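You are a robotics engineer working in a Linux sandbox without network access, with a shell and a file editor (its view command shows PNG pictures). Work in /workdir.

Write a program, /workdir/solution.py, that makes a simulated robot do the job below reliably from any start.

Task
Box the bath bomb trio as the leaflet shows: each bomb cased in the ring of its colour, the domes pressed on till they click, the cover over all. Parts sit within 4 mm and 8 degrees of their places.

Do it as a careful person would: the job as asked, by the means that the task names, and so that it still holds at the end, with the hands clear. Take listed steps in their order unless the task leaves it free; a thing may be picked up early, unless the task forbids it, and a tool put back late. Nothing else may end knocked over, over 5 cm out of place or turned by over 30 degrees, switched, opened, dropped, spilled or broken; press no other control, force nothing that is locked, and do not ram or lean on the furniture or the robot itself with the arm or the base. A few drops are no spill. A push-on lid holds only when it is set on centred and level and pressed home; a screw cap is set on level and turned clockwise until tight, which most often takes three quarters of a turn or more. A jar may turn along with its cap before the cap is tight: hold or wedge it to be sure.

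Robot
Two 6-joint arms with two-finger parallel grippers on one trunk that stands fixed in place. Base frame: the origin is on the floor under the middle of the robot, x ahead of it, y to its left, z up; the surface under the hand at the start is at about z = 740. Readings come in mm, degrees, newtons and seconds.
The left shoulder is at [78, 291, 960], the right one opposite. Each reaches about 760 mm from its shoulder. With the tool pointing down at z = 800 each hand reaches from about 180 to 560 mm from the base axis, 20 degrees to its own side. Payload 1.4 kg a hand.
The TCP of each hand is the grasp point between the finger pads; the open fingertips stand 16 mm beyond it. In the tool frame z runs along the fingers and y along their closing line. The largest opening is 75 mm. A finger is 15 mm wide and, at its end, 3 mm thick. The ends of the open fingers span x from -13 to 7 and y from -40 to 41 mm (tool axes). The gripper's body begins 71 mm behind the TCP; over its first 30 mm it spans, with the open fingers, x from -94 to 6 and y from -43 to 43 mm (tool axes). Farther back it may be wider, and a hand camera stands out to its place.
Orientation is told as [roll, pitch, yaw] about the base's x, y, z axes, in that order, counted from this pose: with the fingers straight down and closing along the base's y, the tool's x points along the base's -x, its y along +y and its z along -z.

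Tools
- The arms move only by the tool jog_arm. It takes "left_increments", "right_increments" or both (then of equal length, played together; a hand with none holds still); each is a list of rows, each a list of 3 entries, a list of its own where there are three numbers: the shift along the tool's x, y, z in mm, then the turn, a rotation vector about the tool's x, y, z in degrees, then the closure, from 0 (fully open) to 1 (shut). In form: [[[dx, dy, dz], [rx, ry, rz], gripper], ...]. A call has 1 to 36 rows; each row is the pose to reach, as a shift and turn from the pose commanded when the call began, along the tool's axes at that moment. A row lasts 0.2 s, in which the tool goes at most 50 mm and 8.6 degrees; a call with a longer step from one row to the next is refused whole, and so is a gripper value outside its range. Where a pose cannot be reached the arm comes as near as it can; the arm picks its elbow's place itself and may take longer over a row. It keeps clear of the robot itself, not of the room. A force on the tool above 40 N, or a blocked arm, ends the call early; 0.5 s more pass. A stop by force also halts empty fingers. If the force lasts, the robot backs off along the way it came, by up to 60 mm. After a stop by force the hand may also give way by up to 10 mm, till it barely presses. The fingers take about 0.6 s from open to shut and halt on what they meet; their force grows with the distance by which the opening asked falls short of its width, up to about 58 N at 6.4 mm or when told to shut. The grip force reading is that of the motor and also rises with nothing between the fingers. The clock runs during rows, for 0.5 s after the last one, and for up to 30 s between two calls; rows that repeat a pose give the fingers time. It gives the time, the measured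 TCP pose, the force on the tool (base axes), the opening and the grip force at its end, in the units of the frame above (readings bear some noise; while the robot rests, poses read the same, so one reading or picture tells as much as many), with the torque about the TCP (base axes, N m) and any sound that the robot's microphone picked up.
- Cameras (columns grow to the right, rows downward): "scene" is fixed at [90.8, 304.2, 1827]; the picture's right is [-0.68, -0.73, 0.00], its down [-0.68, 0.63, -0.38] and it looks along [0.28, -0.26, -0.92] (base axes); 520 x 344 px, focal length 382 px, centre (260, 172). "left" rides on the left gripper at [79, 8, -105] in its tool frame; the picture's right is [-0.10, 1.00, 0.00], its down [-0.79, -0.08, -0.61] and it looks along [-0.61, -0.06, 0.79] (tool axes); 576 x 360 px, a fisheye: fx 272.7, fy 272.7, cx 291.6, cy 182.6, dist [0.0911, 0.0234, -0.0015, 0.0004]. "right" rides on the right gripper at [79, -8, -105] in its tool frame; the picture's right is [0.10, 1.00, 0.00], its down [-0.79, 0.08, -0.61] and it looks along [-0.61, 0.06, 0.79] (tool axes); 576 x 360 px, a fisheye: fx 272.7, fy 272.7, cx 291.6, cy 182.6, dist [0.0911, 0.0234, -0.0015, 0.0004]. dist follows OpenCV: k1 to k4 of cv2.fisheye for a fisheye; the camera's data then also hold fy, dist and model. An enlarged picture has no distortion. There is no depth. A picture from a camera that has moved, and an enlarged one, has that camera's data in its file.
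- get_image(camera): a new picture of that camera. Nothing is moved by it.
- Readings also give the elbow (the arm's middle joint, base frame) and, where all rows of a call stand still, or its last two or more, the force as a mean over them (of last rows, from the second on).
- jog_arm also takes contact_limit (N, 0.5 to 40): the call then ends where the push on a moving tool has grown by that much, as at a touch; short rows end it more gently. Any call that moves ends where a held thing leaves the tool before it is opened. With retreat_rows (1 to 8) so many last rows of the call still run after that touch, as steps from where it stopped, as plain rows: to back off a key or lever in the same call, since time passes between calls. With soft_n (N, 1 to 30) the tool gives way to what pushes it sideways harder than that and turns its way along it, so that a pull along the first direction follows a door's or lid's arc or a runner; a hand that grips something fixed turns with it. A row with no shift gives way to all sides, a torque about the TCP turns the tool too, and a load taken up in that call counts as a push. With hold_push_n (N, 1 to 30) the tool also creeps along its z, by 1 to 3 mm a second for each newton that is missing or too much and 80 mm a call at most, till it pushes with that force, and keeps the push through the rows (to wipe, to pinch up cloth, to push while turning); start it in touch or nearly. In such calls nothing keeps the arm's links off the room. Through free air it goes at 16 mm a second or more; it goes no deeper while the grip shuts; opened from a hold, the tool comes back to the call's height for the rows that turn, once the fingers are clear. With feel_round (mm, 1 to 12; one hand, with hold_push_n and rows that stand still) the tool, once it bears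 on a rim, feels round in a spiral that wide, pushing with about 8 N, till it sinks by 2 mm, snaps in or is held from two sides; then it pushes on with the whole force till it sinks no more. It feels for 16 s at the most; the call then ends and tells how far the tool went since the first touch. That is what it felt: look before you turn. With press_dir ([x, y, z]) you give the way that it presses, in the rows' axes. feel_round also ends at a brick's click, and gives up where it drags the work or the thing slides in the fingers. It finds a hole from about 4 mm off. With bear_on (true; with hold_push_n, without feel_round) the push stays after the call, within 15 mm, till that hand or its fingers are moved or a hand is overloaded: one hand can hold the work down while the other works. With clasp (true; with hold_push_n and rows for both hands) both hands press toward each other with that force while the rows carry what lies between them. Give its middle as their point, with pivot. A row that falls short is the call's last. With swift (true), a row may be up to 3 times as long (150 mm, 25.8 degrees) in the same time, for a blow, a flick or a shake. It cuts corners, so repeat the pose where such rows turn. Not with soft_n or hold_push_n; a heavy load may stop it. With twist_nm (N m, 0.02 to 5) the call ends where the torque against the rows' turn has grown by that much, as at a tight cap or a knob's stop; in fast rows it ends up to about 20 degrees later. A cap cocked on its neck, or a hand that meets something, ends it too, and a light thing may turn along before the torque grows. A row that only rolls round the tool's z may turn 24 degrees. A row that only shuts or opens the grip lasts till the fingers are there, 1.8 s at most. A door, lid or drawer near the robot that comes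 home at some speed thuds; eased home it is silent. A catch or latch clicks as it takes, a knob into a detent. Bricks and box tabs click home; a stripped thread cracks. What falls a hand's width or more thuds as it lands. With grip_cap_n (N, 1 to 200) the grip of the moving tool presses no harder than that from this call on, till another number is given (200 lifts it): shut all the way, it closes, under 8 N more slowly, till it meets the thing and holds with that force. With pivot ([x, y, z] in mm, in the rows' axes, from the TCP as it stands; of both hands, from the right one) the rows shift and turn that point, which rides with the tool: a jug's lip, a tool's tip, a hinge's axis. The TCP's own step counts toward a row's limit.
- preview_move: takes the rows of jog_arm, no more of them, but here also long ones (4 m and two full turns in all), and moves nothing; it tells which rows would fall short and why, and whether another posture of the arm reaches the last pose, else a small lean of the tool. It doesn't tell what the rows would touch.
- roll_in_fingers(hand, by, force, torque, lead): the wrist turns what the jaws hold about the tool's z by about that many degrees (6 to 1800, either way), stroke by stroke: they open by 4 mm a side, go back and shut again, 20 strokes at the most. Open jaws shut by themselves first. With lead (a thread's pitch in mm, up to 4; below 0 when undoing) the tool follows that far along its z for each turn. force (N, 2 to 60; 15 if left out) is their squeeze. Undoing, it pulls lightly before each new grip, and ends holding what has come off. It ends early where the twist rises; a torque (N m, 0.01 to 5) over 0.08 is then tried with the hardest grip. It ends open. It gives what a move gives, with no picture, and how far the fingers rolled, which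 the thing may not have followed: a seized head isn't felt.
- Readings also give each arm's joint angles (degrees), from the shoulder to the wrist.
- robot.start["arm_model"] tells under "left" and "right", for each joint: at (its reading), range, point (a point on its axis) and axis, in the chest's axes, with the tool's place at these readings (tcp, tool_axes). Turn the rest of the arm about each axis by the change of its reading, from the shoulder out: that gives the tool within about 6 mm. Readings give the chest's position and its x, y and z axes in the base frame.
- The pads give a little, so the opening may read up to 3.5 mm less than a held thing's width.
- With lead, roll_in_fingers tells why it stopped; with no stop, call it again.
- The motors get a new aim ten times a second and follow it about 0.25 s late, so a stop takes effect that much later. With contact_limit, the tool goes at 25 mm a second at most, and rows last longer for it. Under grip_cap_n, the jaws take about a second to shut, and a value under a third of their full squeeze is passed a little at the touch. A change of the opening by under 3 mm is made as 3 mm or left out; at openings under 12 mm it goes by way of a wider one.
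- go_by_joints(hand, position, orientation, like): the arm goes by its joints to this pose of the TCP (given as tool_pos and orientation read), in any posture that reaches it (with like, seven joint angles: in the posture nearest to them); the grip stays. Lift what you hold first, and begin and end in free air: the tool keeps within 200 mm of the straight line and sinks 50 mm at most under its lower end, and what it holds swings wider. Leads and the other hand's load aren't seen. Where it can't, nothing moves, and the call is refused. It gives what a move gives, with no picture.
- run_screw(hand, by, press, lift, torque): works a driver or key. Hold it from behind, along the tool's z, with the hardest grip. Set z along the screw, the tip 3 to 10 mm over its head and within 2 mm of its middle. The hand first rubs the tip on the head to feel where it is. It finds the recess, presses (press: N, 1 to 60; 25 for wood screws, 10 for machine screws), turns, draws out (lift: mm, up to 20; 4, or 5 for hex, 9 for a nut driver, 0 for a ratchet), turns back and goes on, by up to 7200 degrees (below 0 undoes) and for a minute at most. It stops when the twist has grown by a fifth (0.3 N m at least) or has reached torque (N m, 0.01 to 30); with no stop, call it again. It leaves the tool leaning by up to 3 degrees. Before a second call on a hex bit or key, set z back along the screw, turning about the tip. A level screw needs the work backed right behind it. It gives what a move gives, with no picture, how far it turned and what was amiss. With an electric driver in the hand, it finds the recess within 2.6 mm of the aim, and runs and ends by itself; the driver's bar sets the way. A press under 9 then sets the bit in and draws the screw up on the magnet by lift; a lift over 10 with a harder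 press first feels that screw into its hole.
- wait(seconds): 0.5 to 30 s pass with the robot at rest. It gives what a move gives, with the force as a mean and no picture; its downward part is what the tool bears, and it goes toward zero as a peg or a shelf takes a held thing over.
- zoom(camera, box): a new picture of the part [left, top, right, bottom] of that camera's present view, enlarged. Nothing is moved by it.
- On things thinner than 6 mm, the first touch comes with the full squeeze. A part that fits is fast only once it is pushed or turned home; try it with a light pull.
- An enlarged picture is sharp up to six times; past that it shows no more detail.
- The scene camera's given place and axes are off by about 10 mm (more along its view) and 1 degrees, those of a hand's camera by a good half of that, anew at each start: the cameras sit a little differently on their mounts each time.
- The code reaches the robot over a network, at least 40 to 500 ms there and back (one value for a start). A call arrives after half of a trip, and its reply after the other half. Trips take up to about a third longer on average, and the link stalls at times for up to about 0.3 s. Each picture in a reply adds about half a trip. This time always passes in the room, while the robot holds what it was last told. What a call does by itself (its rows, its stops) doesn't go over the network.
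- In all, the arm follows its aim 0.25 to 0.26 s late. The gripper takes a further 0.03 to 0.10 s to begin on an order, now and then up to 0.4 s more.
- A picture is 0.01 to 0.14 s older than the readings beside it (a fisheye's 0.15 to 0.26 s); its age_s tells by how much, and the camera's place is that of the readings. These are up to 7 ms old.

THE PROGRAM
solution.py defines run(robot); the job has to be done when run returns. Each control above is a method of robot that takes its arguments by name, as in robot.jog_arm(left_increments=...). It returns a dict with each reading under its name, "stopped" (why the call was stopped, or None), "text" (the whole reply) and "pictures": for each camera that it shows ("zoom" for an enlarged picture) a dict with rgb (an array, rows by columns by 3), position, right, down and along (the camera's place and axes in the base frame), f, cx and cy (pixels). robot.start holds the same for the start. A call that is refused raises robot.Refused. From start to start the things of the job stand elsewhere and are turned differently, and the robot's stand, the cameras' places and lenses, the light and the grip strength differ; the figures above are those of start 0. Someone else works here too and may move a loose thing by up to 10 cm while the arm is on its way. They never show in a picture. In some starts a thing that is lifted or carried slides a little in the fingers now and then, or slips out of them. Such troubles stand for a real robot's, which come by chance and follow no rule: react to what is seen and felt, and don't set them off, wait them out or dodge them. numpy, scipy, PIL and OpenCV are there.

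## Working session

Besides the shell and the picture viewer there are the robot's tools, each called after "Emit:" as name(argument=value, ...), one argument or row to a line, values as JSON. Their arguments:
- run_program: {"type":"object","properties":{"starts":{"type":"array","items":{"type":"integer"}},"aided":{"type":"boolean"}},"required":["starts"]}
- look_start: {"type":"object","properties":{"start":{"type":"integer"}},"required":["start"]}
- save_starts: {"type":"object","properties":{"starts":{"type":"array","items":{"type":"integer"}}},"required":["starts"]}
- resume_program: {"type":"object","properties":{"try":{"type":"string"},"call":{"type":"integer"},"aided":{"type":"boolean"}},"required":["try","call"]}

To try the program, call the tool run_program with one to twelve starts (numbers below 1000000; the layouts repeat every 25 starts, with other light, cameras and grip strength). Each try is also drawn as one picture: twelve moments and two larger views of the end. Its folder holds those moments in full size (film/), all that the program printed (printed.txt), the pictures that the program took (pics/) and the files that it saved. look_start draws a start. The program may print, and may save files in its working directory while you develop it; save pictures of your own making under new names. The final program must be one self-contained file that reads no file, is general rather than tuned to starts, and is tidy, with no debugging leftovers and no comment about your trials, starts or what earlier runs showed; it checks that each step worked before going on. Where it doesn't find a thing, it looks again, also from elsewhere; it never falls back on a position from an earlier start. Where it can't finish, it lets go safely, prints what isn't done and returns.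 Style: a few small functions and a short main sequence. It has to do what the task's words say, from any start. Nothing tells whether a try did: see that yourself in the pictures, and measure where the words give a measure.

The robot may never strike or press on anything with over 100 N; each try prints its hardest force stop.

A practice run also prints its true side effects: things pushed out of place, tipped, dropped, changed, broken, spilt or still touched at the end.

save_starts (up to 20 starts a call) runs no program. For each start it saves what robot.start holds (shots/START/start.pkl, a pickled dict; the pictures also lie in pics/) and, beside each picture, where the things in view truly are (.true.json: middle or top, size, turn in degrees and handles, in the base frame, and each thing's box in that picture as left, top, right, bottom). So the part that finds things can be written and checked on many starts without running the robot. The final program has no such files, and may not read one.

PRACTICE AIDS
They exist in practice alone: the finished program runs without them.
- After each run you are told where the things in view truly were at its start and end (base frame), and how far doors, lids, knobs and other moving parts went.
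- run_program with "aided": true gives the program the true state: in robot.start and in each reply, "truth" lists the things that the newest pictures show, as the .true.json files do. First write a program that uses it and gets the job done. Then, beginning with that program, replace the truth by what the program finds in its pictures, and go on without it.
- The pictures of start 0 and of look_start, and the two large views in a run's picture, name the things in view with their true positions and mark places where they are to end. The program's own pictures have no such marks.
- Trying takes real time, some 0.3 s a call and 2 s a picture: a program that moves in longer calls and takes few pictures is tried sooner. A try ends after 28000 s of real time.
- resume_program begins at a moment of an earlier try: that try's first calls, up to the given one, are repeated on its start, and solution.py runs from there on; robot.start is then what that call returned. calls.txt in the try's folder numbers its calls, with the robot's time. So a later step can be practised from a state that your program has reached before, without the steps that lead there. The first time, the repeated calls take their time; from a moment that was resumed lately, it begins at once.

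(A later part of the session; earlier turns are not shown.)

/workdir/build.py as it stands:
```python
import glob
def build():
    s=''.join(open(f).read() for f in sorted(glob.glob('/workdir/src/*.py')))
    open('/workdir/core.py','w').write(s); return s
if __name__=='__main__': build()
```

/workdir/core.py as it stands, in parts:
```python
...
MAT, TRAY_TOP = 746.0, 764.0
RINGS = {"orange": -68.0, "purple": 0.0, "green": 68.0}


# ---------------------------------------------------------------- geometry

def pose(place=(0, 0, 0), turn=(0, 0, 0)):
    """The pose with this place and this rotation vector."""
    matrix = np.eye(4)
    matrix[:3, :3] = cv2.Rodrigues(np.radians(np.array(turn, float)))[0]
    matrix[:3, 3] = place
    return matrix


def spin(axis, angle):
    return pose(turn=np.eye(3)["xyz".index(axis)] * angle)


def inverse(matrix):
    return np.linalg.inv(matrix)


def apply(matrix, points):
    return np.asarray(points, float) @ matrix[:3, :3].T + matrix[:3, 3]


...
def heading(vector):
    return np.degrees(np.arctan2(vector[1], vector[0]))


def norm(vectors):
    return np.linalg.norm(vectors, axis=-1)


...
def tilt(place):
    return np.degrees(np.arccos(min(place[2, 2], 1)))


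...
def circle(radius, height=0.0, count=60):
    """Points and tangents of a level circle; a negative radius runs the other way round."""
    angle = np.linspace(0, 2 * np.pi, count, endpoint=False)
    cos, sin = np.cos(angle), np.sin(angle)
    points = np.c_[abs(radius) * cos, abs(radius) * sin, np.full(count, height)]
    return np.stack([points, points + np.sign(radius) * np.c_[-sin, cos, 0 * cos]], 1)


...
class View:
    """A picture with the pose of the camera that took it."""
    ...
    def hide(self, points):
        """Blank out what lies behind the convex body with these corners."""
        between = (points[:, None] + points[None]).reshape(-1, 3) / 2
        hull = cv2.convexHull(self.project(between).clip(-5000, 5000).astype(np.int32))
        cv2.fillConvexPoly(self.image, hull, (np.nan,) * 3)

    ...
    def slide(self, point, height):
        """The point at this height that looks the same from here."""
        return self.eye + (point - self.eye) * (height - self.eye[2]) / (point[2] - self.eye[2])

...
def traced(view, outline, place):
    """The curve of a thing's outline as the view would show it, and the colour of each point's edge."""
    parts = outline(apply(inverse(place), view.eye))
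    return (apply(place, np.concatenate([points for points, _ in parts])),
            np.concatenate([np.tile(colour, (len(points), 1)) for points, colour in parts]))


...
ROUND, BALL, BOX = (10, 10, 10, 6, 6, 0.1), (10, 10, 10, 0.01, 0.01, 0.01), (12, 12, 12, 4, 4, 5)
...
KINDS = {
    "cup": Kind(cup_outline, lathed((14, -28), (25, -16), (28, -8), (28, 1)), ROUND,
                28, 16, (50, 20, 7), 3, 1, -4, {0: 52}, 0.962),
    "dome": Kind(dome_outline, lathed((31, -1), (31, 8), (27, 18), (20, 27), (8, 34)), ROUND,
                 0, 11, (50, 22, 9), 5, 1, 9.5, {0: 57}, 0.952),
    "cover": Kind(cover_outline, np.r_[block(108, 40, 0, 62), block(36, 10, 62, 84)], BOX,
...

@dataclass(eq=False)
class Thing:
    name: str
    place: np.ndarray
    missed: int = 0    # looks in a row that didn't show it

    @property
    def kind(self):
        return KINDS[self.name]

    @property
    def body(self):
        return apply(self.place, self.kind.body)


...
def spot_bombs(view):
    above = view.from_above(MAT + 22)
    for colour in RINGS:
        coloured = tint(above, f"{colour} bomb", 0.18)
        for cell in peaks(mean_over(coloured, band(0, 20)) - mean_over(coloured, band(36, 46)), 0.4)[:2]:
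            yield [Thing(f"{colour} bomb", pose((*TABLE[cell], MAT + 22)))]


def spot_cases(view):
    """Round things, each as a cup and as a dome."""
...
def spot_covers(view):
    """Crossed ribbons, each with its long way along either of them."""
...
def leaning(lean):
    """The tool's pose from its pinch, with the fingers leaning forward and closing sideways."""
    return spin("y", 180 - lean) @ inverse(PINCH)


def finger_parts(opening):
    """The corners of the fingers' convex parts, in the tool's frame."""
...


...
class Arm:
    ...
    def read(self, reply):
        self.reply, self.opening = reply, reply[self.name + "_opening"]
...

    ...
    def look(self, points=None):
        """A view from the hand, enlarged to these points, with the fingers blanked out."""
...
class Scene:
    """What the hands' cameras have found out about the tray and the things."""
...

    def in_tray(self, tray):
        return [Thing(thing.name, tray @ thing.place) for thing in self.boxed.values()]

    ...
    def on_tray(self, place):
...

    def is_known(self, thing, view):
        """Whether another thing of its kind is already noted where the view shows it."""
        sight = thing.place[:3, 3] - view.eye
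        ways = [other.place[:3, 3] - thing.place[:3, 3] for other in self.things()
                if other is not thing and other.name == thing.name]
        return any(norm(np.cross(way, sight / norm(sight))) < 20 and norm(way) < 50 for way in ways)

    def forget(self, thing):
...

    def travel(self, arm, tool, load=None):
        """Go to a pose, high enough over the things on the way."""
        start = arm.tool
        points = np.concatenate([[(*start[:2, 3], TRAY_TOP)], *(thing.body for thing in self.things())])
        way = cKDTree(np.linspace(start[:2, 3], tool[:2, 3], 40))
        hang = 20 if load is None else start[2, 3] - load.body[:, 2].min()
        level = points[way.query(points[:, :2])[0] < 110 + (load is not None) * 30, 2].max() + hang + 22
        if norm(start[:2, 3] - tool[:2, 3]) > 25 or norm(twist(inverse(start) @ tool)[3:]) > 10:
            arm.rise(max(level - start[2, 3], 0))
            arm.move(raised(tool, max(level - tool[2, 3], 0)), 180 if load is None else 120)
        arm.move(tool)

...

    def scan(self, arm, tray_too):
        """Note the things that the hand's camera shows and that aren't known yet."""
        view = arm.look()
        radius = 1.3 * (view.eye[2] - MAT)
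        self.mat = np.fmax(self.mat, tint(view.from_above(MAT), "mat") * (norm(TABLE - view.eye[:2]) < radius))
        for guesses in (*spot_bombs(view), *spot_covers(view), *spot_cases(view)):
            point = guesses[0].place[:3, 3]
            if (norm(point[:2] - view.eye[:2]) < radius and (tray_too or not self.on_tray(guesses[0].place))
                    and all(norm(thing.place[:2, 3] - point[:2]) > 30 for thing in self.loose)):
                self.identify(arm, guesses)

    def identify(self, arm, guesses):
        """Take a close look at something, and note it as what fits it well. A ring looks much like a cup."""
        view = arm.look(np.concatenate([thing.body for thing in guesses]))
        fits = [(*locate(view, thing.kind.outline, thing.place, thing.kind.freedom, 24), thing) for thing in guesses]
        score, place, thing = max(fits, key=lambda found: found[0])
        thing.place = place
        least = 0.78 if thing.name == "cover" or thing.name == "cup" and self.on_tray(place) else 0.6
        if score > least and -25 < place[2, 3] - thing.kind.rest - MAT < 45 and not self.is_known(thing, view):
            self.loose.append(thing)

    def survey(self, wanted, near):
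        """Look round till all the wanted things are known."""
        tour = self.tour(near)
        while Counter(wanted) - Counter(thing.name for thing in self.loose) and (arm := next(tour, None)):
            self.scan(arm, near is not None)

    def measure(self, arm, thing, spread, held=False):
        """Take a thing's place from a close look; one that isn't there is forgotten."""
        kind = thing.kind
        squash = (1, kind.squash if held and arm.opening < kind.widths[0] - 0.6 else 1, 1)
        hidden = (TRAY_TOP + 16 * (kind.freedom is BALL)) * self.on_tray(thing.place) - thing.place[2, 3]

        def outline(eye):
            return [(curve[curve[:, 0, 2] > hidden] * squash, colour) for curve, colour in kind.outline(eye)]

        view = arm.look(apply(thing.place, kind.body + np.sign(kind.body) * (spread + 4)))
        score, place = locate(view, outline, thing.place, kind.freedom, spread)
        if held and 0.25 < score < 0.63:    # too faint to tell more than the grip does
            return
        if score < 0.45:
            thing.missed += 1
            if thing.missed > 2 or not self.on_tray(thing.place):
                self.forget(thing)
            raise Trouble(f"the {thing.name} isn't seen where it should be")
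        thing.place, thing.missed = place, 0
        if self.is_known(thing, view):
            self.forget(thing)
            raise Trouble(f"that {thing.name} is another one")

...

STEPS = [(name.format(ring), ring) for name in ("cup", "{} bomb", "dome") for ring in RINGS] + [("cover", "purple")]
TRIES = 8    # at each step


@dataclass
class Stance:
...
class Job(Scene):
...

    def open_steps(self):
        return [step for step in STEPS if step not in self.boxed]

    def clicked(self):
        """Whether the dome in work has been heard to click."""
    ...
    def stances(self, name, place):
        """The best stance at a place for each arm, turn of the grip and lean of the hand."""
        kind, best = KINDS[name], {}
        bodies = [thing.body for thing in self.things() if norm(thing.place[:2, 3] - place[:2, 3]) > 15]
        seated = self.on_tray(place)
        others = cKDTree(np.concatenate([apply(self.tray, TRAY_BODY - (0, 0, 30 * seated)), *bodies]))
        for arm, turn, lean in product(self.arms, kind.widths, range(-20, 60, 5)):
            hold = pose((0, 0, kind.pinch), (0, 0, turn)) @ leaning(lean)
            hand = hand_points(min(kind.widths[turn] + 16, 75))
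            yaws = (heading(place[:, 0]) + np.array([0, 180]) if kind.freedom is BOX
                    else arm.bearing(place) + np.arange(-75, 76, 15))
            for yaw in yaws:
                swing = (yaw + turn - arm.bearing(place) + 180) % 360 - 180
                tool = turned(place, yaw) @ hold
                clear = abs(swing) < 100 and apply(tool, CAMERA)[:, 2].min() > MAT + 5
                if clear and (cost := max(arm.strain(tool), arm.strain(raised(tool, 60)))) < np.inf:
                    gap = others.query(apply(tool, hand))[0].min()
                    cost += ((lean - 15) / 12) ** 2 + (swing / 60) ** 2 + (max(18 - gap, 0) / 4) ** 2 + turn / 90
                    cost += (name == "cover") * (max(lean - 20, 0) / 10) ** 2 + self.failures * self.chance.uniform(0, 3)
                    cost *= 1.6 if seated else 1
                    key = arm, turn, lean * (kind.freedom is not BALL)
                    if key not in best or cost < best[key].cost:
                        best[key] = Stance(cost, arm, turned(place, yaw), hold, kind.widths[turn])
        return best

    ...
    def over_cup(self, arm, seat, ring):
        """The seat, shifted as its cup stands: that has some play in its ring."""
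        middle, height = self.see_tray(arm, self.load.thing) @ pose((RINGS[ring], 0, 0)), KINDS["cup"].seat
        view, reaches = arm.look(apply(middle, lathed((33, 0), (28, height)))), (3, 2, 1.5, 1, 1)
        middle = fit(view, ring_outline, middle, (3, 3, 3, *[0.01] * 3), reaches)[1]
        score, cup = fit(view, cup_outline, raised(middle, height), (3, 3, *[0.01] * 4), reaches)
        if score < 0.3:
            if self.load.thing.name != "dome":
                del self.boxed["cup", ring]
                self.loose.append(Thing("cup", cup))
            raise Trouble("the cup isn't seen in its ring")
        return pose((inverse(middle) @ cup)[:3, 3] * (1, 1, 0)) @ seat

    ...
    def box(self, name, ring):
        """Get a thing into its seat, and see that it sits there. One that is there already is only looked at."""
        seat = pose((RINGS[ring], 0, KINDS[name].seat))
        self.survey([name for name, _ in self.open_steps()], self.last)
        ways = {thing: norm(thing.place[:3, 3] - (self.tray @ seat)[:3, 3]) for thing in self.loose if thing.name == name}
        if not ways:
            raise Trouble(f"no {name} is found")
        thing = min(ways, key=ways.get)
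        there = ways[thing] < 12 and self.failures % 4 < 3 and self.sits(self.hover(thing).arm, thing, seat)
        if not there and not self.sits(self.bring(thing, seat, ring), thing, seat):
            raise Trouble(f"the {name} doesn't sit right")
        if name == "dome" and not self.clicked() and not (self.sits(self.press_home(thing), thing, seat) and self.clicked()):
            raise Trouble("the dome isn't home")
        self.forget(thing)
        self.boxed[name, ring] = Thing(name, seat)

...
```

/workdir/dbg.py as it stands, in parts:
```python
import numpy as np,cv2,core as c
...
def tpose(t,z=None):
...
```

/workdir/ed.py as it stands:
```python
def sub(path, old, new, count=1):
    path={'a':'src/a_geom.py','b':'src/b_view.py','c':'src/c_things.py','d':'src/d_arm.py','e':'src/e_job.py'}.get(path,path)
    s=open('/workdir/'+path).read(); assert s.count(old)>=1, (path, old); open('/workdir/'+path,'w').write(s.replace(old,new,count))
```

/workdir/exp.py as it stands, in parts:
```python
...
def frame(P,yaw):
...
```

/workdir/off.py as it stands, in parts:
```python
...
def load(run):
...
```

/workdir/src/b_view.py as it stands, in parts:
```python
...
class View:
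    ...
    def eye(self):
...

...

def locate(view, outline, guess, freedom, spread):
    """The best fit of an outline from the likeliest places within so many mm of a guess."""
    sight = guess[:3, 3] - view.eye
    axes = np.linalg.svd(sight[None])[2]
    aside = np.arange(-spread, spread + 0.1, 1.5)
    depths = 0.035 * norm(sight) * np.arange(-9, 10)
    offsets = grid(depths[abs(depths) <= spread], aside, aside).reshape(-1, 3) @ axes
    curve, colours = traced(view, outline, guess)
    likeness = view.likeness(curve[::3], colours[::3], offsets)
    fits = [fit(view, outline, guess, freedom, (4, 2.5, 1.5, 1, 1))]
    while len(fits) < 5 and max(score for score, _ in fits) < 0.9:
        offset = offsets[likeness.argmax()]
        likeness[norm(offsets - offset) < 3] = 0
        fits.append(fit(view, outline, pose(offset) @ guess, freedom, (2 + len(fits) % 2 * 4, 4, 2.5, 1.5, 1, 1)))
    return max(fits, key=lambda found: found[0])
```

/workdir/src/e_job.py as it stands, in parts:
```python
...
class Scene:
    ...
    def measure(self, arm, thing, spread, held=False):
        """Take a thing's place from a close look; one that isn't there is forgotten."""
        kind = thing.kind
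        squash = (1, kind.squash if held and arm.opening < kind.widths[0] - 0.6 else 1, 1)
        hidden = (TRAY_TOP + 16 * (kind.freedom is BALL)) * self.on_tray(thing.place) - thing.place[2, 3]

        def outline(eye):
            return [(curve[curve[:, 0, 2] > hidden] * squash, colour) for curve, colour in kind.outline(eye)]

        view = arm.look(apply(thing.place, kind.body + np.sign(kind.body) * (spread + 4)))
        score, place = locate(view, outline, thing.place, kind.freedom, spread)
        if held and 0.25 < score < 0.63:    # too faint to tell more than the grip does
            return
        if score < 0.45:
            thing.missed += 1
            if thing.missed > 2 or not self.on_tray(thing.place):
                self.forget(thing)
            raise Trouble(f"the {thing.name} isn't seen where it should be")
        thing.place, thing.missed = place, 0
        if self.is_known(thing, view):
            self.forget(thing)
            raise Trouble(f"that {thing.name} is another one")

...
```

```bash
cd /workdir && sed -n 374,410p runs/032_start45/log.txt | cut -c1-170; echo ....; sed -n 316,345p runs/023_start21/log.txt | cut -c1-170; echo ....; sed -n 862,885p runs/023_start12/log.txt | cut -c1-170
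```

```text
 963   PRESSED True [ 0.1 -2.6  1.9 -0.3]
 967    205 meas_dome 0.77 (377.7 -184.7 773.1|0.1 0.1) d(0.2 0.6 -1.4)  T(375, -172, 790) t0 rel(67.0 -1.0)
 967    206 read_tray 1.00 (375.3 -117.4 763.0|-0.3 -0.1|-87.5) d(0.7 -0.4 -1.0)  T(376, -105, 755) t0 y-90
 967  SEAT dome (-0.7 -0.5 -0.8|-0.2 0.4) True
 967 BOX cover purple call 579 cpu 63 drag [[[-0.0, 0.2], [0.1, -0.1], [0.2, 0.3]], [[0.0, 0.0], [-0.2, 0.0], [0.3, 0.1]]]
 967  PLAN r r460 lean15 swing4 c1.0 w71 -> r r364 lean15 swing-27 c2.3 w71 
 984    207 meas_cover 1.00 (465.7 -506.1 746.4|-0.1 0.2|-113.0) d(-2.7 -5.7 -8.0)  T(452, -498, 788) t0 y65
 986    208 meas_cover 0.94 (466.1 -505.7 745.8|0.0 0.2|-113.0) d(-0.5 0.2 -0.5)  T(452, -498, 788) t0 y65
 991      settle [-2.8 -1.2 -2.3] 0.0 step [-0.3  -0.49 -0.37  0.  ] got [-0.27 -0.49 -0.2  -0.02] e-0.2
 993    209 meas_cover 0.90 (465.9 -506.2 745.7|0.0 0.2|-112.8) d(0.5 0.0 -0.1)  T(452, -498, 788) t0 y65
 998    210 meas_cover 0.92 (463.6 -505.3 772.8|0.6 -0.2|-112.8) d(-0.1 -0.2 0.1) op71.4 T(450, -498, 815) t1 y65
1002    STOPPED stopped in row 9 (right hand): the held thing left the tool; the commanded pose is now the measured one
1002    TEXT stopped in row 9 (right hand): the held thing left the tool; the commanded pose is now the measured one
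1002  TROUBLE stopped in row 9 (right hand): the held thing left the tool; the commanded pose is now the measured one
1008   release at (393.4 74.6 -19.7|-0.2 0.0)
1025    211 read_tray 0.82 (375.1 -114.6 764.6|-0.3 -0.3|-87.3) d(-7.0 2.9 -16.5)  T(376, -105, 755) t0 y-90
1025 BOX cover purple call 610 cpu 65 drag [[[-0.0, 0.2], [0.1, -0.1], [0.2, 0.3]], [[0.0, 0.0], [-0.2, 0.0], [0.3, 0.1]]]
1025  PLAN r r456 lean10 swing-85 c2.3 w20 -> r r364 lean10 swing62 c4.1 w20 
1035    212 meas_cover 0.65 (454.9 -485.9 743.6|-1.2 -4.2|-121.0) d(-14.2 -19.4 -0.7)  T(446, -471, 788) t0 y56
1038    213 meas_cover 0.92 (461.7 -475.7 745.0|-1.0 -2.2|-121.0) d(-12.4 0.6 0.5)  T(446, -471, 788) t0 y56
1045      settle [ -2.6 -14.   -3.8] 0.2 step [-0.24 -0.32 -2.    0.  ] got [-0.01 -0.06 -2.1   0.01] e-0.1
1047      settle [-1.7 -6.5 -2.5] 0.2 step [-0.18 -0.22 -2.    0.  ] got [ 0.01 -0.06 -2.   -0.03] e-0.1
1050    214 meas_cover 0.90 (462.2 -476.2 744.6|-0.9 -1.2|-120.8) d(0.2 0.7 -0.4)  T(446, -471, 788) t0 y56
1056    215 meas_cover 0.91 (459.6 -475.2 772.6|-0.5 -1.8|-120.7) d(0.0 0.3 -0.2) op19.8 T(444, -470, 816) t0 y57
1073    216 meas_cover 0.91 (374.2 -115.4 824.9|0.7 -0.6|92.4) d(0.7 0.4 -0.0) op19.8 T(373, -103, 866) t3 y-90 rel(-2.0 -3.0)
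1073    217 read_tray 0.97 (377.4 -118.1 765.0|0.0 0.4|-87.4) d(1.5 1.8 1.0)  T(376, -105, 755) t0 y-90
1076    218 meas_cover 0.91 (375.9 -117.6 811.6|0.1 0.5|92.6) d(-0.3 -0.1 0.1) op19.8 T(376, -105, 853) t2 y-90 rel(0.0 0.0)
1076    219 read_tray 0.95 (376.1 -116.6 764.4|-0.0 0.2|-87.4) d(-0.1 0.5 0.4)  T(376, -105, 755) t0 y-90
1080    220 meas_cover 0.91 (375.8 -117.1 781.1|0.2 0.1|92.3) d(0.2 -0.0 0.0) op19.8 T(376, -104, 823) t2 y-90 rel(-1.0 0.0)
1080    221 read_tray 1.00 (375.9 -117.0 764.0|0.3 -0.1|-87.5) d(0.3 0.3 0.0)  T(376, -105, 755) t0 y-90
1083    222 meas_cover 0.91 (373.5 -117.5 767.3|0.5 0.1|92.3) d(0.0 -0.1 0.1) op19.8 T(374, -105, 810) t2 y-90 rel(0.0 -2.0)
1083    223 read_tray 0.98 (375.9 -117.1 764.4|-0.2 0.0|-87.6) d(0.4 0.3 0.4)  T(376, -105, 755) t0 y-90
1087      settle [-4.   0.7  0. ] -0.1 step [ 0.   -0.68  0.26  0.  ] got [-0.08 -0.49  0.31  0.01] e0.1
1089      settle [-1.4 -0.3  0. ] -0.1 step [ 0.   -0.26 -0.03  0.  ] got [ 0.11  0.12 -0.06 -0.03] e-0.1
1091      settle [-1.4 -0.2  0. ] -0.1 step [ 0.   -0.24 -0.    0.  ] got [-0.06 -0.12  0.05  0.  ] e0.1
1093      settle [-1.1 -1.1  0. ] -0.2 step [ 0.   -0.22 -0.21  0.  ] got [ 0.01 -0.    0.01  0.07] e-0.0
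1095      settle [-1.1 -0.6  0. ] -0.2 step [ 0.   -0.21 -0.11  0.  ] got [ 0.03  0.1  -0.01 -0.06] e-0.1
....
 624      settle [-3.9 -0.9 12.8] 0.2 step [ 2.   -2.   -0.32  0.  ] got [-0.   -0.03  0.1   0.02]
 626      settle [-4.1 -0.4 12.7] 0.3 step [ 2.   -2.   -0.14  0.  ] got [-0.03  0.03 -0.01 -0.02]
 627      settle [-4.1 -0.5 12.8] 0.3 step [ 2.   -2.   -0.17  0.  ] got [ 0.41  0.08 -0.02 -0.  ]
 627    164 meas_dome 0.92 (292.8 -253.6 748.8|-0.2 0.5) d(0.1 -0.1 0.1)  T(288, -245, 762) t0
 630      settle [-5.2  0.  11.5] 0.4 step [ 2.   -2.    0.01  0.  ] got [ 0.01 -0.04  0.    0.01]
 631      settle [-5.3  0.  11.4] 0.4 step [ 2.   -2.    0.02  0.  ] got [ 0.   -0.   -0.02 -0.1 ]
 633      settle [-5.2  0.  11.4] 0.5 step [ 2.   -2.    0.02  0.  ] got [0. 0. 0. 0.]
 635      settle [-5.2  0.1 11.4] 0.5 step [ 2.   -2.    0.02  0.  ] got [ 0.22 -0.02  0.11  0.11]
 637      settle [-6.   0.2 10.5] 0.5 step [ 2.   -2.    0.08  0.  ] got [-0.01 -0.    0.01  0.03]
 639      settle [-6.   0.2 10.5] 0.5 step [ 2.   -2.    0.12  0.  ] got [0.   0.1  1.11 0.06]
 644    STOPPED stopped in row 4 (right hand): the held thing left the tool; the commanded pose is now the measured one
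 644  TROUBLE stopped in row 4 (right hand): the held thing left the tool; the commanded pose is now the measured one
 656 END cpu 40
....
1617      settle [ 0.4  0.  -2. ] -0.1 step [-0.24  0.24 -0.01  0.  ] got [ 0.01  0.1  -0.03 -0.1 ]
1619      settle [ 0.2 -0.2 -1.9] -0.2 step [-0.23  0.2   0.05  0.  ] got [-0.14  0.03  0.07  0.09]
1621      settle [-0.7 -0.3 -2. ] -0.1 step [-0.22 -0.04  0.06  0.  ] got [-0.02  0.01  0.01  0.03]
1623      settle [-0.7 -0.5 -1.8] -0.1 step [-0.21 -0.05  0.14  0.  ] got [-0.05  0.    0.35 -0.03]
1625      settle [-0.7  0.8 -1.9] -0.0 step [-0.16 -0.08 -0.31  0.  ] got [-0.01  0.23 -0.38 -0.14]
1625    379 meas_cover 0.56 (554.9 30.7 734.5|0.2 -2.4|-88.2) d(5.0 0.5 -2.4)  T(552, 31, 800) t3 y-89 rel(6.0 -0.1)
1627      settle [-6.   5.3  0.3] -0.5 step [ 0.   -1.47 -2.    0.  ] got [-0.18 -1.89 -1.83  0.19]
1629      settle [0.2 1.3 4.1] -0.8 step [ 0.54 -0.29 -0.4   0.  ] got [ 0.44 -0.08 -0.18  0.02]
1629    380 meas_cover 0.69 (553.6 36.0 736.1|0.6 -1.5|-88.7) d(-5.4 -1.1 1.4)  T(552, 31, 800) t3 y-89 rel(6.0 -0.1)
1631      settle [ 2.6 -5.1 -1.8] -0.5 step [-0.58  1.03  1.89  0.  ] got [-0.66  0.67  1.97 -0.08]
1633      settle [2.  0.6 1.4] 0.1 step [ 0.13  0.41 -0.12  0.  ] got [ 0.22  0.44 -0.06 -0.03]
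1635      settle [-0.6  0.5 -1.2] 0.1 step [-0.1  -0.08 -0.21  0.  ] got [-0.06 -0.1  -0.2   0.09]
1639    381 meas_cover 0.63 (549.9 33.5 761.0|1.1 -2.0|-89.2) d(3.1 -0.9 -0.7) op19.8 T(549, 31, 826) t3 y-89 rel(5.9 -3.1)
1642    STOPPED stopped in row 8 (left hand): the held thing left the tool; the commanded pose is now the measured one
1642  TROUBLE stopped in row 8 (left hand): the held thing left the tool; the commanded pose is now the measured one
1652 END cpu 96
```

```bash
cd /workdir && grep -h DROP runs/033_*/log.txt | cut -c1-330
```

```text
 186  DROP at [451. -67. 857.] [('tray', [426.0, -1.0, 755.0], 0), ('cup', [459.0, -103.0, 760.0], 0), ('dome', [342.0, -122.0, 762.0], 0)]
 330  DROP at [395. 353. 845.] [('bomb', [456.0, 333.0, 768.0], 0), ('bomb', [289.0, 365.0, 768.0], 0), ('cup', [413.0, 386.0, 764.0], 25)]
 476  DROP at [344.   7. 841.] [('tray', [426.0, -1.0, 755.0], 0), ('cup', [373.0, 25.0, 778.0], 0), ('cup', [425.0, -1.0, 766.0], 0), ('dome', [342.0, -122.0, 762.0], 0)]
 606  DROP at [477.  10. 838.] [('tray', [426.0, -2.0, 755.0], 0), ('cup', [473.0, -77.0, 760.0], 0), ('bomb', [494.0, -3.0, 774.0], 119), ('cup', [358.0, -5.0, 766.0], 0), ('cup', [425.0, -2.0, 766.0], 0)]
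 677  DROP at [384.  71. 846.] [('tray', [426.0, -2.0, 755.0], 0), ('cup', [358.0, -5.0, 766.0], 0), ('bomb', [408.0, 70.0, 768.0], 129), ('cup', [425.0, -2.0, 766.0], 0)]
 819  DROP at [341.  -3. 846.] [('tray', [426.0, -2.0, 755.0], 0), ('cup', [362.0, -9.0, 771.0], 44), ('bomb', [425.0, -2.0, 778.0], 153), ('cup', [425.0, -2.0, 766.0], 0), ('bomb', [357.0, -1.0, 780.0], 9), ('dome', [342.0, -122.0, 762.0], 0)]
 894  DROP at [429. -35. 834.] [('tray', [426.0, -2.0, 755.0], 0), ('cup', [473.0, -77.0, 760.0], 0), ('bomb', [494.0, -3.0, 774.0], 119), ('cup', [362.0, -9.0, 771.0], 44), ('bomb', [425.0, -2.0, 778.0], 153), ('cup', [425.0, -2.0, 766.0], 0), ('bomb', [357.0, -1.0, 780.0], 9), ('dome', [416.0, -69.0, 771.0], 19)]
 193  DROP at [435. 114. 832.] [('tray', [449.0, 40.0, 755.0], 0), ('cup', [450.0, 107.0, 766.0], 0), ('bomb', [333.0, 118.0, 768.0], 0)]
 269  DROP at [439. 102. 832.] [('tray', [449.0, 40.0, 755.0], 0), ('cup', [449.0, 107.0, 766.0], 0), ('cup', [461.0, 170.0, 760.0], 0), ('bomb', [333.0, 118.0, 768.0], 0)]
 392  DROP at [431.  -4. 827.] [('tray', [449.0, 40.0, 755.0], 0), ('cup', [449.0, 107.0, 766.0], 0), ('cup', [448.0, 41.0, 766.0], 0), ('cup', [453.0, 38.0, 785.0], 38), ('dome', [318.0, 15.0, 762.0], 0)]
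 169  DROP at [432. 138. 835.] [('tray', [380.0, 127.0, 755.0], 0), ('cup', [458.0, 160.0, 778.0], 0), ('bomb', [405.0, 248.0, 768.0], 0)]
 275  DROP at [366. 129. 835.] [('tray', [380.0, 127.0, 755.0], 0), ('cup', [446.0, 138.0, 766.0], 0), ('cup', [379.0, 130.0, 768.0], 8), ('bomb', [405.0, 248.0, 768.0], 0)]
 392  DROP at [392. 264. 835.] [('cup', [423.0, 295.0, 760.0], 0), ('bomb', [405.0, 248.0, 768.0], 0)]
 494  DROP at [421. 252. 835.] [('cup', [446.0, 138.0, 766.0], 0), ('bomb', [437.0, 280.0, 768.0], 61), ('bomb', [402.0, 243.0, 768.0], 15)]
 607  DROP at [354. 216. 846.] [('tray', [380.0, 127.0, 755.0], 0), ('cup', [446.0, 138.0, 766.0], 0), ('bomb', [446.0, 138.0, 778.0], 61), ('cup', [379.0, 128.0, 766.0], 0), ('cup', [311.0, 118.0, 766.0], 0)]
 160  DROP at [368.  14. 837.] [('tray', [408.0, 19.0, 755.0], 0), ('cup', [343.0, -13.0, 763.0], 14), ('dome', [318.0, 30.0, 762.0], 0)]
 320  DROP at [406.  -2. 839.] [('tray', [408.0, 19.0, 755.0], 0), ('cup', [407.0, 88.0, 766.0], 0), ('cup', [409.0, 20.0, 766.0], 0), ('dome', [318.0, 31.0, 762.0], 0)]
```

```bash
cd /workdir && cp -r src old/src_034 && cat > e1.py <<'EOF'
from ed import sub
sub('a','''RINGS = {"orange": -68.0, "purple": 0.0, "green": 68.0}
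''','''RINGS = {"orange": -68.0, "purple": 0.0, "green": 68.0}
STEPS = [(name.format(ring), ring) for name in ("cup", "{} bomb", "dome") for ring in RINGS] + [("cover", "purple")]
TRIES = 8    # at each step
''')
sub('e','''STEPS = [(name.format(ring), ring) for name in ("cup", "{} bomb", "dome") for ring in RINGS] + [("cover", "purple")]
TRIES = 8    # at each step


''','')
sub('b','''def locate(view,''','''def best_of(fits):
    return max(fits, key=lambda found: found[0])


def locate(view,''')
sub('b','''    return max(fits, key=lambda found: found[0])
''','''    return max(fits, key=lambda found: found[0])
''')
s=open('src/b_view.py').read()
i=s.rindex('    return max(fits, key=lambda found: found[0])')
s=s[:i]+'    return best_of(fits)\n'
open('src/b_view.py','w').write(s)
sub('c','''    missed: int = 0    # looks in a row that didn't show it
''','')
sub('c','''@dataclass(eq=False)
class Thing:''','''def seat_of(name, ring):
    """Where a thing belongs, in the tray's frame."""
    return pose((RINGS[ring], 0, KINDS[name].seat))


@dataclass(eq=False)
class Thing:''')
sub('e','''            thing.missed += 1
            if thing.missed > 2 or not self.on_tray(thing.place):
                self.forget(thing)
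''','''            self.forget(thing)
''')
sub('e','''        thing.place, thing.missed = place, 0
''','''        thing.place = place
''')
sub('e','''                if other is not thing and other.name == thing.name]
''','''                if other is not thing and other.name == thing.name and tilt(inverse(other.place) @ thing.place) < 25]
''')
sub('e','''    def scan(self, arm, tray_too):
        """Note the things that the hand's camera shows and that aren't known yet."""
''','''    def scan(self, arm, lost):
        """Note the things that the hand's camera shows and that aren't known yet. Lost ones may be on the tray."""
''')
sub('e','''        for guesses in (*spot_bombs(view), *spot_covers(view), *spot_cases(view)):
            point = guesses[0].place[:3, 3]
            if (norm(point[:2] - view.eye[:2]) < radius and (tray_too or not self.on_tray(guesses[0].place))
                    and all(norm(thing.place[:2, 3] - point[:2]) > 30 for thing in self.loose)):
                self.identify(arm, guesses)

    def identify(self, arm, guesses):
        """Take a close look at something, and note it as what fits it well. A ring looks much like a cup."""
        view = arm.look(np.concatenate([thing.body for thing in guesses]))
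        fits = [(*locate(view, thing.kind.outline, thing.place, thing.kind.freedom, 24), thing) for thing in guesses]
        score, place, thing = max(fits, key=lambda found: found[0])
        thing.place = place
        least = 0.78 if thing.name == "cover" or thing.name == "cup" and self.on_tray(place) else 0.6
        if score > least and -25 < place[2, 3] - thing.kind.rest - MAT < 45 and not self.is_known(thing, view):
            self.loose.append(thing)

    def survey(self, wanted, near):
        """Look round till all the wanted things are known."""
        tour = self.tour(near)
        while Counter(wanted) - Counter(thing.name for thing in self.loose) and (arm := next(tour, None)):
            self.scan(arm, near is not None)
''','''        seated = [[Thing(step[0], self.tray @ seat_of(*step))] for step in self.open_steps() if step[0] in lost]
        for guesses in (*seated, *spot_bombs(view), *spot_covers(view), *spot_cases(view)):
            point = guesses[0].place[:3, 3]
            if (norm(point[:2] - view.eye[:2]) < radius and (lost or not self.on_tray(guesses[0].place))
                    and all(norm(thing.place[:2, 3] - point[:2]) > 30 for thing in self.loose)):
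                self.identify(arm, guesses, lost)

    def identify(self, arm, guesses, lost):
        """Take a close look at something, and note it as what fits it well. A lost thing may lie askew."""
        view = arm.look(np.concatenate([thing.body for thing in guesses]))
        score, place, thing = best_of((*locate(view, thing.kind.outline, thing.place, thing.kind.freedom, 24), thing)
                                      for thing in guesses)
        least = 0.75 if thing.name == "cover" or thing.name == "cup" and self.on_tray(place) else 0.6
        if thing.name in lost and thing.kind.freedom is not BALL and 0.25 < score < least:
            askew = [pose(place[:3, 3], turn) @ spin("z", heading(place[:, 0])) for turn in circle(30, count=6)[:, 0]]
            score, place = best_of(locate(view, thing.kind.outline, guess, thing.kind.freedom, 9) for guess in askew)
            least = 0.75
        thing.place = place
        if score > least and -25 < place[2, 3] - thing.kind.rest - MAT < 65 and not self.is_known(thing, view):
            self.loose.append(thing)

    def survey(self, near):
        """Look round till all that is still to be boxed is known. What was lost near a place is sought there first."""
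        tour, wanted = self.tour(near), Counter(name for name, _ in self.open_steps())
        while (missing := wanted - Counter(thing.name for thing in self.loose)) and (arm := next(tour, None)):
            self.scan(arm, () if near is None else missing)
''')
sub('e','''    def open_steps(self):
        return [step for step in STEPS if step not in self.boxed]

''','')
sub('e','''    def in_tray(self, tray):''','''    def open_steps(self):
        return [step for step in STEPS if step not in self.boxed]

    def in_tray(self, tray):''')
sub('e','''        seat = pose((RINGS[ring], 0, KINDS[name].seat))
        self.survey([name for name, _ in self.open_steps()], self.last)
''','''        seat = seat_of(name, ring)
        self.survey(self.last)
''')
sub('e','''            hold = pose((0, 0, kind.pinch), (0, 0, turn)) @ leaning(lean)
''','''            hold = pose((0, 0, kind.pinch + 11 * (seated and kind.freedom is BALL)), (0, 0, turn)) @ leaning(lean)
''')
sub('e','''            if self.load.thing.name != "dome":
                del self.boxed["cup", ring]
                self.loose.append(Thing("cup", cup))
''','''            if self.load.thing.name != "dome" or self.failures > 1:
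                self.unbox(ring)
''')
sub('e','''    def travel(self, arm, tool, load=None):''','''    def unbox(self, ring):
        """Count what is in a ring as loose again."""
        for step in [step for step in self.boxed if step[1] == ring]:
            self.loose.append(Thing(step[0], self.tray @ self.boxed.pop(step).place))

    def travel(self, arm, tool, load=None):''')
EOF
python3 e1.py && python3 build.py && python3 -c "import core" && cat off.py | head -50; cat t43.py
```

```text
"""dev: offline access to the saved views"""
import pickle,glob,cv2,numpy as np,core as c
from dbg import draw,tpose,ways
def load(run):
    return {v['n']:v for v in pickle.load(open(glob.glob(f'/workdir/runs/{run}/views.pkl')[0],'rb'))}
def view(v):
    pic={**v['pic'],'rgb':cv2.imdecode(v['pic']['rgb'],1)}
    w=c.View(pic,v['camera']); m=np.unpackbits(v['nan'])[:w.image[...,0].size].reshape(w.image.shape[:2])>0
    w.image[m]=np.nan
    return w
ORIGIN={'cup':14,'dome':-15.7,'cover':-42,'bomb':0}
def truth_rel(v,t_est):
    """true origin of the thing in the true tray's frame"""
    key={'bomb':'small'}.get(v['name'].split()[-1],v['name'].split()[-1])
    Y=[y for y in v['truth'] if 'tray' in y['name']][0]
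    T=[t for t in v['truth'] if key in t['name']]
    L=[c.apply(c.inverse(tpose(Y,764)),t['centre'])+(0,0,ORIGIN[v['name'].split()[-1]]) for t in T]
    k=np.argmin([c.norm(l-t_est) for l in L]); return L[k],T[k]
import pickle,glob,re,sys,numpy as np,core as c
from dbg import tpose
for d in sorted(x for r in sys.argv[1:] for x in glob.glob(f'runs/{r}_*')):
    V={v['n']:v for v in pickle.load(open(d+'/views.pkl','rb'))}; n=None; o=[]; name=''; k=0
    for l in open(d+'/log.txt'):
        w=l[5:].split()
        if w and w[0].isdigit(): n=int(w[0])
        if w and w[0]=='BOX': name=w[1]
        if 'cup at' in l and name=='dome':
            e=np.array(re.findall(r'-?\d+\.?\d*',l.split('at')[1]),float); T=V[n]['truth']
            Y=[t for t in T if 'tray' in t['name']]
            if not Y: continue
            L=[c.apply(c.inverse(tpose(Y[0],764)),t['centre'])[:2] for t in T if 'cup' in t['name']]
            t=min(L,key=lambda p:c.norm(p-e)); ring=np.array([round(e[0]/68)*68,0])
            o.append('est(%.1f %.1f)true(%.1f %.1f)'%(*(e-ring),*(t-ring)))
        if 'ENTER dome' in l: o.append('ok |' if 'True' in l else 'X')
    print(d[5:],' '.join(o))
```

```bash
cd /workdir && cat > t50.py <<'EOF'
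"""false positives of the guesses at the seats"""
from off import *
import sys,glob,collections
from multiprocessing import Pool
class A:
    def __init__(s,w): s.w=w
    def look(s,p=None): return s.w
def one(run):
    V=load(run); out=[]
    for n,v in V.items():
        if v['name']!='tray' or v['open']<70 or v['g']<.8: continue
        Y=[t for t in v['truth'] if 'tray' in t['name']]
        if not Y: continue
        pic={**v['pic'],'rgb':cv2.imdecode(v['pic']['rgb'],1)}; w=c.View(pic,v['camera'])
        for part in c.finger_parts(v['open']): w.hide(c.apply(v['tool'],part))
        T=c.inverse(tpose(Y[0],764))
        if any('cover' in t['name'] and c.norm(c.apply(T,t['centre'])[:2])<60 for t in v['truth']): continue
        for name,ring in c.STEPS:
            key={'bomb':'small'}.get(name.split()[-1],name.split()[-1])
            there=any(key in t['name'] and c.norm(c.apply(T,t['centre'])[:2]-(c.RINGS[ring],0))<15 for t in v['truth'])
            fill=sum(k in t['name'] and c.norm(c.apply(T,t['centre'])[:2]-(c.RINGS[ring],0))<15 for t in v['truth'] for k in('cup','small','dome'))
            if there and fill!={'cup':1,'small':2,'dome':3}[key]: continue
            if (n+len(ring))%2: continue
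            s=c.Scene.__new__(c.Scene); s.tray=v['P']; s.loose=[]; s.boxed={}
            th=c.Thing(name,v['P']@c.seat_of(name,ring)); g=c.locate(w,th.kind.outline,th.place,th.kind.freedom,24)[0]
            s.identify(A(w),[th],[name])
            out.append((key,there,fill,bool(s.loose),round(g,2),run,n,ring))
    return out
if __name__=='__main__':
    runs=[r.split('/')[-1] for r in glob.glob('runs/032_*')]
    R=sum(Pool(8).map(one,runs),[])
    D=collections.defaultdict(list)
    for r in R: D[r[:3]].append(r)
    for k in sorted(D): print(k,len(D[k]),'accepted',sum(r[3] for r in D[k]),'scores',np.percentile([r[4] for r in D[k]],[0,10,50,90,100]).round(2),[r[4:] for r in D[k] if r[3] and not k[1]][:5])
EOF
nproc; time OMP_NUM_THREADS=1 python3 t50.py
```

```text
2
('cover', False, np.int64(0)) 38 accepted 0 scores [0.01 0.03 0.07 0.2  0.3 ] []
('cover', False, np.int64(1)) 9 accepted 0 scores [0.05 0.06 0.15 0.31 0.45] []
('cover', False, np.int64(2)) 15 accepted 0 scores [0.03 0.06 0.13 0.23 0.24] []
('cover', False, np.int64(3)) 16 accepted 0 scores [0.03 0.04 0.08 0.29 0.41] []
('cup', False, np.int64(0)) 117 accepted 0 scores [0.13 0.38 0.45 0.5  0.58] []
('cup', True, np.int64(1)) 28 accepted 24 scores [0.08 0.67 0.86 0.96 1.  ] []
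('dome', False, np.int64(0)) 117 accepted 2 scores [0.11 0.25 0.45 0.5  0.66] [(np.float64(0.66), '032_start45', 2, 'orange'), (np.float64(0.63), '032_start49', 2, 'orange')]
('dome', False, np.int64(1)) 28 accepted 0 scores [0.11 0.14 0.4  0.47 0.56] []
('dome', False, np.int64(2)) 45 accepted 1 scores [0.1  0.19 0.29 0.48 0.67] [(np.float64(0.67), '032_start32', 179, 'green')]
('dome', True, np.int64(3)) 48 accepted 23 scores [0.06 0.25 0.59 0.75 0.82] []
('small', False, np.int64(0)) 117 accepted 4 scores [0.   0.18 0.41 0.51 0.84] [(np.float64(0.83), '032_start32', 77, 'green'), (np.float64(0.84), '032_start30', 97, 'green'), (np.float64(0.82), '032_start47', 85, 'green'), (np.float64(0.66), '032_start27', 71, 'green')]
('small', False, np.int64(1)) 28 accepted 0 scores [0.   0.1  0.3  0.4  0.54] []
('small', True, np.int64(2)) 45 accepted 10 scores [0.04 0.29 0.5  0.81 1.  ] []
real	2m45.196s
user	5m16.389s
sys	0m7.006s
```

```bash
cd /workdir && cat > e2.py <<'EOF'
from ed import sub
sub('e','''        seated = [[Thing(step[0], self.tray @ seat_of(*step))] for step in self.open_steps() if step[0] in lost]
''','''        seated = [[Thing(name, self.tray @ seat_of(name, ring))] for name, ring in product(lost, RINGS)]
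''')
s=open('src/e_job.py').read()
i=s.index('    def identify('); j=s.index('    def survey(')
s=s[:i]+'''    def match(self, view, thing, spread, turn=(0, 0, 0), squash=1.0):
        """How well a view shows a thing near its place, and where. The tray and the cups hide what is low in them."""
        kind = thing.kind
        hidden = (TRAY_TOP + 16 * (kind.freedom is BALL)) * self.on_tray(thing.place) - thing.place[2, 3]

        def outline(eye):
            return [(curve[curve[:, 0, 2] > hidden] * (1, squash, 1), colour) for curve, colour in kind.outline(eye)]

        return locate(view, outline, thing.place @ pose(turn=turn), kind.freedom, spread)

    def identify(self, arm, guesses, lost):
        """Take a close look at something, and note it as what fits it well. A lost thing may lie askew."""
        view = arm.look(np.concatenate([thing.body for thing in guesses]))
        score, place, thing = best_of((*self.match(view, thing, 24), thing) for thing in guesses)
        thing.place = place
        least = 0.78 if thing.name == "cover" or thing.name == "cup" and self.on_tray(place) else 0.6
        if thing.name in lost and thing.kind.freedom is not BALL and 0.25 < score < least:
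            score, thing.place = best_of(self.match(view, thing, 9, turn) for turn in circle(30, count=6)[:, 0])
            least = 0.75
        if score > least and -25 < thing.place[2, 3] - thing.kind.rest - MAT < 65 and not self.is_known(thing, view):
            self.loose.append(thing)

'''+s[j:]
i=s.index('        kind = thing.kind\n        squash'); j=s.index('        if held and 0.25')
s=s[:i]+'''        kind = thing.kind
        squash = kind.squash if held and arm.opening < kind.widths[0] - 0.6 else 1
        view = arm.look(apply(thing.place, kind.body + np.sign(kind.body) * (spread + 4)))
        score, place = self.match(view, thing, spread, squash=squash)
'''+s[j:]
open('src/e_job.py','w').write(s)
sub('t50.py','g=c.locate(w,th.kind.outline,th.place,th.kind.freedom,24)[0]','''g=s.match(w,th,24)[0]
            if name=='cup' and not there and n%4<2:
                th.place=c.pose(w.slide(c.apply(v['P'],(c.RINGS[ring],0,0)),774)); g=s.match(w,th,24)[0]; key='ringcup\'''')
EOF
python3 e2.py && python3 build.py && time OMP_NUM_THREADS=1 python3 t50.py
```

```text
multiprocessing.pool.RemoteTraceback: 
"""
Traceback (most recent call last):
  File "/workdir/t50.py", line 28, in one
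    s.identify(A(w),[th],[name])
    ~~~~~~~~~~^^^^^^^^^^^^^^^^^^
  File "/workdir/core.py", line 979, in identify
    score, thing.place = best_of(self.match(view, thing, 9, turn) for turn in circle(30, count=6)[:, 0])
                         ~~~~~~~^^^^^^^^^^^^^^^^^^^^^^^^^^^^^^^^^^^^^^^^^^^^^^^^^^^^^^^^^^^^^^^^^^^^^^^^
  File "/workdir/core.py", line 258, in best_of
    return max(fits, key=lambda found: found[0])
  File "/workdir/core.py", line 979, in <genexpr>
    score, thing.place = best_of(self.match(view, thing, 9, turn) for turn in circle(30, count=6)[:, 0])
                                 ~~~~~~~~~~^^^^^^^^^^^^^^^^^^^^^^
  File "/workdir/core.py", line 970, in match
    return locate(view, outline, thing.place @ pose(turn=turn), kind.freedom, spread)
  File "/workdir/core.py", line 269, in locate
    likeness = view.likeness(curve[::3], colours[::3], offsets)
  File "/workdir/core.py", line 199, in likeness
    rise = np.log(sample(self.image, pixels + 1.1 * left) / sample(self.image, pixels - 1.1 * left))
                  ~~~~~~^^^^^^^^^^^^^^^^^^^^^^^^^^^^^^^^^
  File "/workdir/core.py", line 147, in sample
    return cv2.remap(image, pixels.clip(-9, 9999).astype(np.float32), None, cv2.INTER_LINEAR,
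           ~~~~~~~~~^^^^^^^^^^^^^^^^^^^^^^^^^^^^^^^^^^^^^^^^^^^^^^^^^^^^^^^^^^^^^^^^^^^^^^^^^
cv2.error: OpenCV(4.12.0) /io/opencv/modules/imgproc/src/imgwarp.cpp:1703: error: (-215:Assertion failed) !_map1.empty() in function 'remap'

"""

The above exception was the direct cause of the following exception:

Traceback (most recent call last):
  File "/workdir/t50.py", line 33, in <module>
    R=sum(Pool(8).map(one,runs),[])
          ~~~~~~~~~~~^^^^^^^^^^
cv2.error: OpenCV(4.12.0) /io/opencv/modules/imgproc/src/imgwarp.cpp:1703: error: (-215:Assertion failed) !_map1.empty() in function 'remap'


real	1m29.144s
user	2m35.427s
sys	0m3.585s
```

```bash
cd /workdir && python3 - <<'EOF'
from ed import sub
sub('b','''    curve, colours = traced(view, outline, guess)
    likeness =''','''    curve, colours = traced(view, outline, guess)
    if len(curve) < 10:
        return 0.0, guess
    likeness =''')
EOF
python3 build.py && time OMP_NUM_THREADS=1 python3 t50.py
```

```text
('cover', False, np.int64(0)) 38 accepted 0 scores [0.01 0.03 0.07 0.17 0.34] []
('cover', False, np.int64(1)) 9 accepted 0 scores [0.05 0.06 0.16 0.34 0.41] []
('cover', False, np.int64(2)) 15 accepted 0 scores [0.03 0.07 0.13 0.22 0.24] []
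('cover', False, np.int64(3)) 16 accepted 0 scores [0.05 0.05 0.1  0.29 0.38] []
('cup', False, np.int64(0)) 55 accepted 0 scores [0.19 0.43 0.52 0.54 0.57] []
('cup', True, np.int64(1)) 28 accepted 25 scores [0.08 0.79 0.94 0.97 1.  ] []
('dome', False, np.int64(0)) 117 accepted 2 scores [0.11 0.25 0.45 0.5  0.66] [(np.float64(0.66), '032_start45', 2, 'orange'), (np.float64(0.63), '032_start49', 2, 'orange')]
('dome', False, np.int64(1)) 28 accepted 5 scores [0.11 0.14 0.4  0.47 0.56] [(np.float64(0.49), '032_start30', 115, 'green'), (np.float64(0.46), '032_start30', 151, 'green'), (np.float64(0.56), '032_start35', 78, 'orange'), (np.float64(0.43), '032_start35', 92, 'purple'), (np.float64(0.43), '032_start49', 82, 'orange')]
('dome', False, np.int64(2)) 45 accepted 4 scores [0.1  0.19 0.29 0.48 0.67] [(np.float64(0.44), '032_start32', 164, 'purple'), (np.float64(0.67), '032_start32', 179, 'green'), (np.float64(0.54), '032_start30', 197, 'green'), (np.float64(0.49), '032_start49', 132, 'orange')]
('dome', True, np.int64(3)) 48 accepted 23 scores [0.06 0.25 0.59 0.75 0.82] []
('ringcup', False, np.int64(0)) 62 accepted 0 scores [0.18 0.5  0.58 0.59 0.62] []
('small', False, np.int64(0)) 117 accepted 8 scores [0.   0.26 0.38 0.46 0.96] [(np.float64(0.84), '032_start32', 77, 'green'), (np.float64(0.82), '032_start30', 97, 'green'), (np.float64(0.94), '032_start35', 4, 'orange'), (np.float64(0.74), '032_start35', 10, 'orange'), (np.float64(0.96), '032_start45', 4, 'orange')]
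('small', False, np.int64(1)) 28 accepted 0 scores [0.   0.1  0.23 0.47 0.55] []
('small', True, np.int64(2)) 45 accepted 28 scores [0.   0.16 0.76 0.88 0.98] []
real	2m39.891s
user	5m9.035s
sys	0m5.577s
```

```bash
cd /workdir && python3 - <<'EOF'
from ed import sub
sub('e','''    def match(self, view, thing, spread, turn=(0, 0, 0), squash=1.0):''','''    def match(self, view, thing, spread, squash=1.0):''')
sub('e','''thing.place @ pose(turn=turn), kind.freedom, spread)''','''thing.place, kind.freedom, spread)''')
sub('e','''        thing.place = place
        least = 0.78 if thing.name == "cover" or thing.name == "cup" and self.on_tray(place) else 0.6
        if thing.name in lost and thing.kind.freedom is not BALL and 0.25 < score < least:
            score, thing.place = best_of(self.match(view, thing, 9, turn) for turn in circle(30, count=6)[:, 0])
            least = 0.75
        if score > least and -25 < thing.place[2, 3] - thing.kind.rest - MAT < 65 and not self.is_known(thing, view):
''','''        kind = thing.kind
        least = 0.78 if thing.name == "cover" else 0.69 if self.on_tray(place) else 0.6
        if thing.name in lost and kind.freedom is not BALL and 0.25 < score < least:
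            least, askew = 0.75, [place @ pose(turn=turn) for turn in circle(30, count=6)[:, 0]]
            score, place = best_of(locate(view, kind.outline, guess, kind.freedom, 9) for guess in askew)
        thing.place = place
        if score > least and -25 < place[2, 3] - kind.rest - MAT < 65 and not self.is_known(thing, view):
''')
sub('e','''                if other is not thing and other.name == thing.name and tilt(inverse(other.place) @ thing.place) < 25]
''','''                if other is not thing and other.kind.body is thing.kind.body
                and tilt(inverse(other.place) @ thing.place) < 25]
''')
sub('e','''Whether another thing of its kind is''','''Whether another thing of its shape is''')
EOF
python3 build.py && time OMP_NUM_THREADS=1 python3 t50.py; grep -h "iden_cup" runs/03[0-3]_*/log.txt | grep "rel(" | awk '{print $4}' | sort | uniq -c | tail -30
```

```text
('cover', False, np.int64(0)) 38 accepted 0 scores [0.01 0.03 0.07 0.17 0.34] []
('cover', False, np.int64(1)) 9 accepted 0 scores [0.05 0.06 0.16 0.34 0.41] []
('cover', False, np.int64(2)) 15 accepted 0 scores [0.03 0.07 0.13 0.22 0.24] []
('cover', False, np.int64(3)) 16 accepted 0 scores [0.05 0.05 0.1  0.29 0.38] []
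('cup', False, np.int64(0)) 55 accepted 0 scores [0.19 0.43 0.52 0.54 0.57] []
('cup', True, np.int64(1)) 28 accepted 26 scores [0.08 0.79 0.94 0.97 1.  ] []
('dome', False, np.int64(0)) 117 accepted 0 scores [0.11 0.25 0.45 0.5  0.66] []
('dome', False, np.int64(1)) 28 accepted 0 scores [0.11 0.14 0.4  0.47 0.56] []
('dome', False, np.int64(2)) 45 accepted 0 scores [0.1  0.19 0.29 0.48 0.67] []
('dome', True, np.int64(3)) 48 accepted 13 scores [0.06 0.25 0.59 0.75 0.82] []
('ringcup', False, np.int64(0)) 62 accepted 0 scores [0.18 0.5  0.58 0.59 0.62] []
('small', False, np.int64(0)) 117 accepted 7 scores [0.   0.26 0.38 0.46 0.96] [(np.float64(0.84), '032_start32', 77, 'green'), (np.float64(0.82), '032_start30', 97, 'green'), (np.float64(0.94), '032_start35', 4, 'orange'), (np.float64(0.74), '032_start35', 10, 'orange'), (np.float64(0.96), '032_start45', 4, 'orange')]
('small', False, np.int64(1)) 28 accepted 0 scores [0.   0.1  0.23 0.47 0.55] []
('small', True, np.int64(2)) 45 accepted 25 scores [0.   0.16 0.76 0.88 0.98] []
      1 0.70
      1 0.71
      1 0.72
      3 0.73
      2 0.74
      2 0.75
      1 0.76
      1 0.77
      1 0.78
      3 0.79
      3 0.80
      3 0.81
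      1 0.82
      3 0.83
      2 0.85
      6 0.86
      4 0.87
      5 0.88
      6 0.89
      6 0.90
      7 0.91
      6 0.92
      9 0.93
      6 0.94
      7 0.95
     12 0.96
      9 0.97
     10 0.98
     10 0.99
      2 1.00
real	3m31.133s
user	6m46.964s
sys	0m7.550s
```

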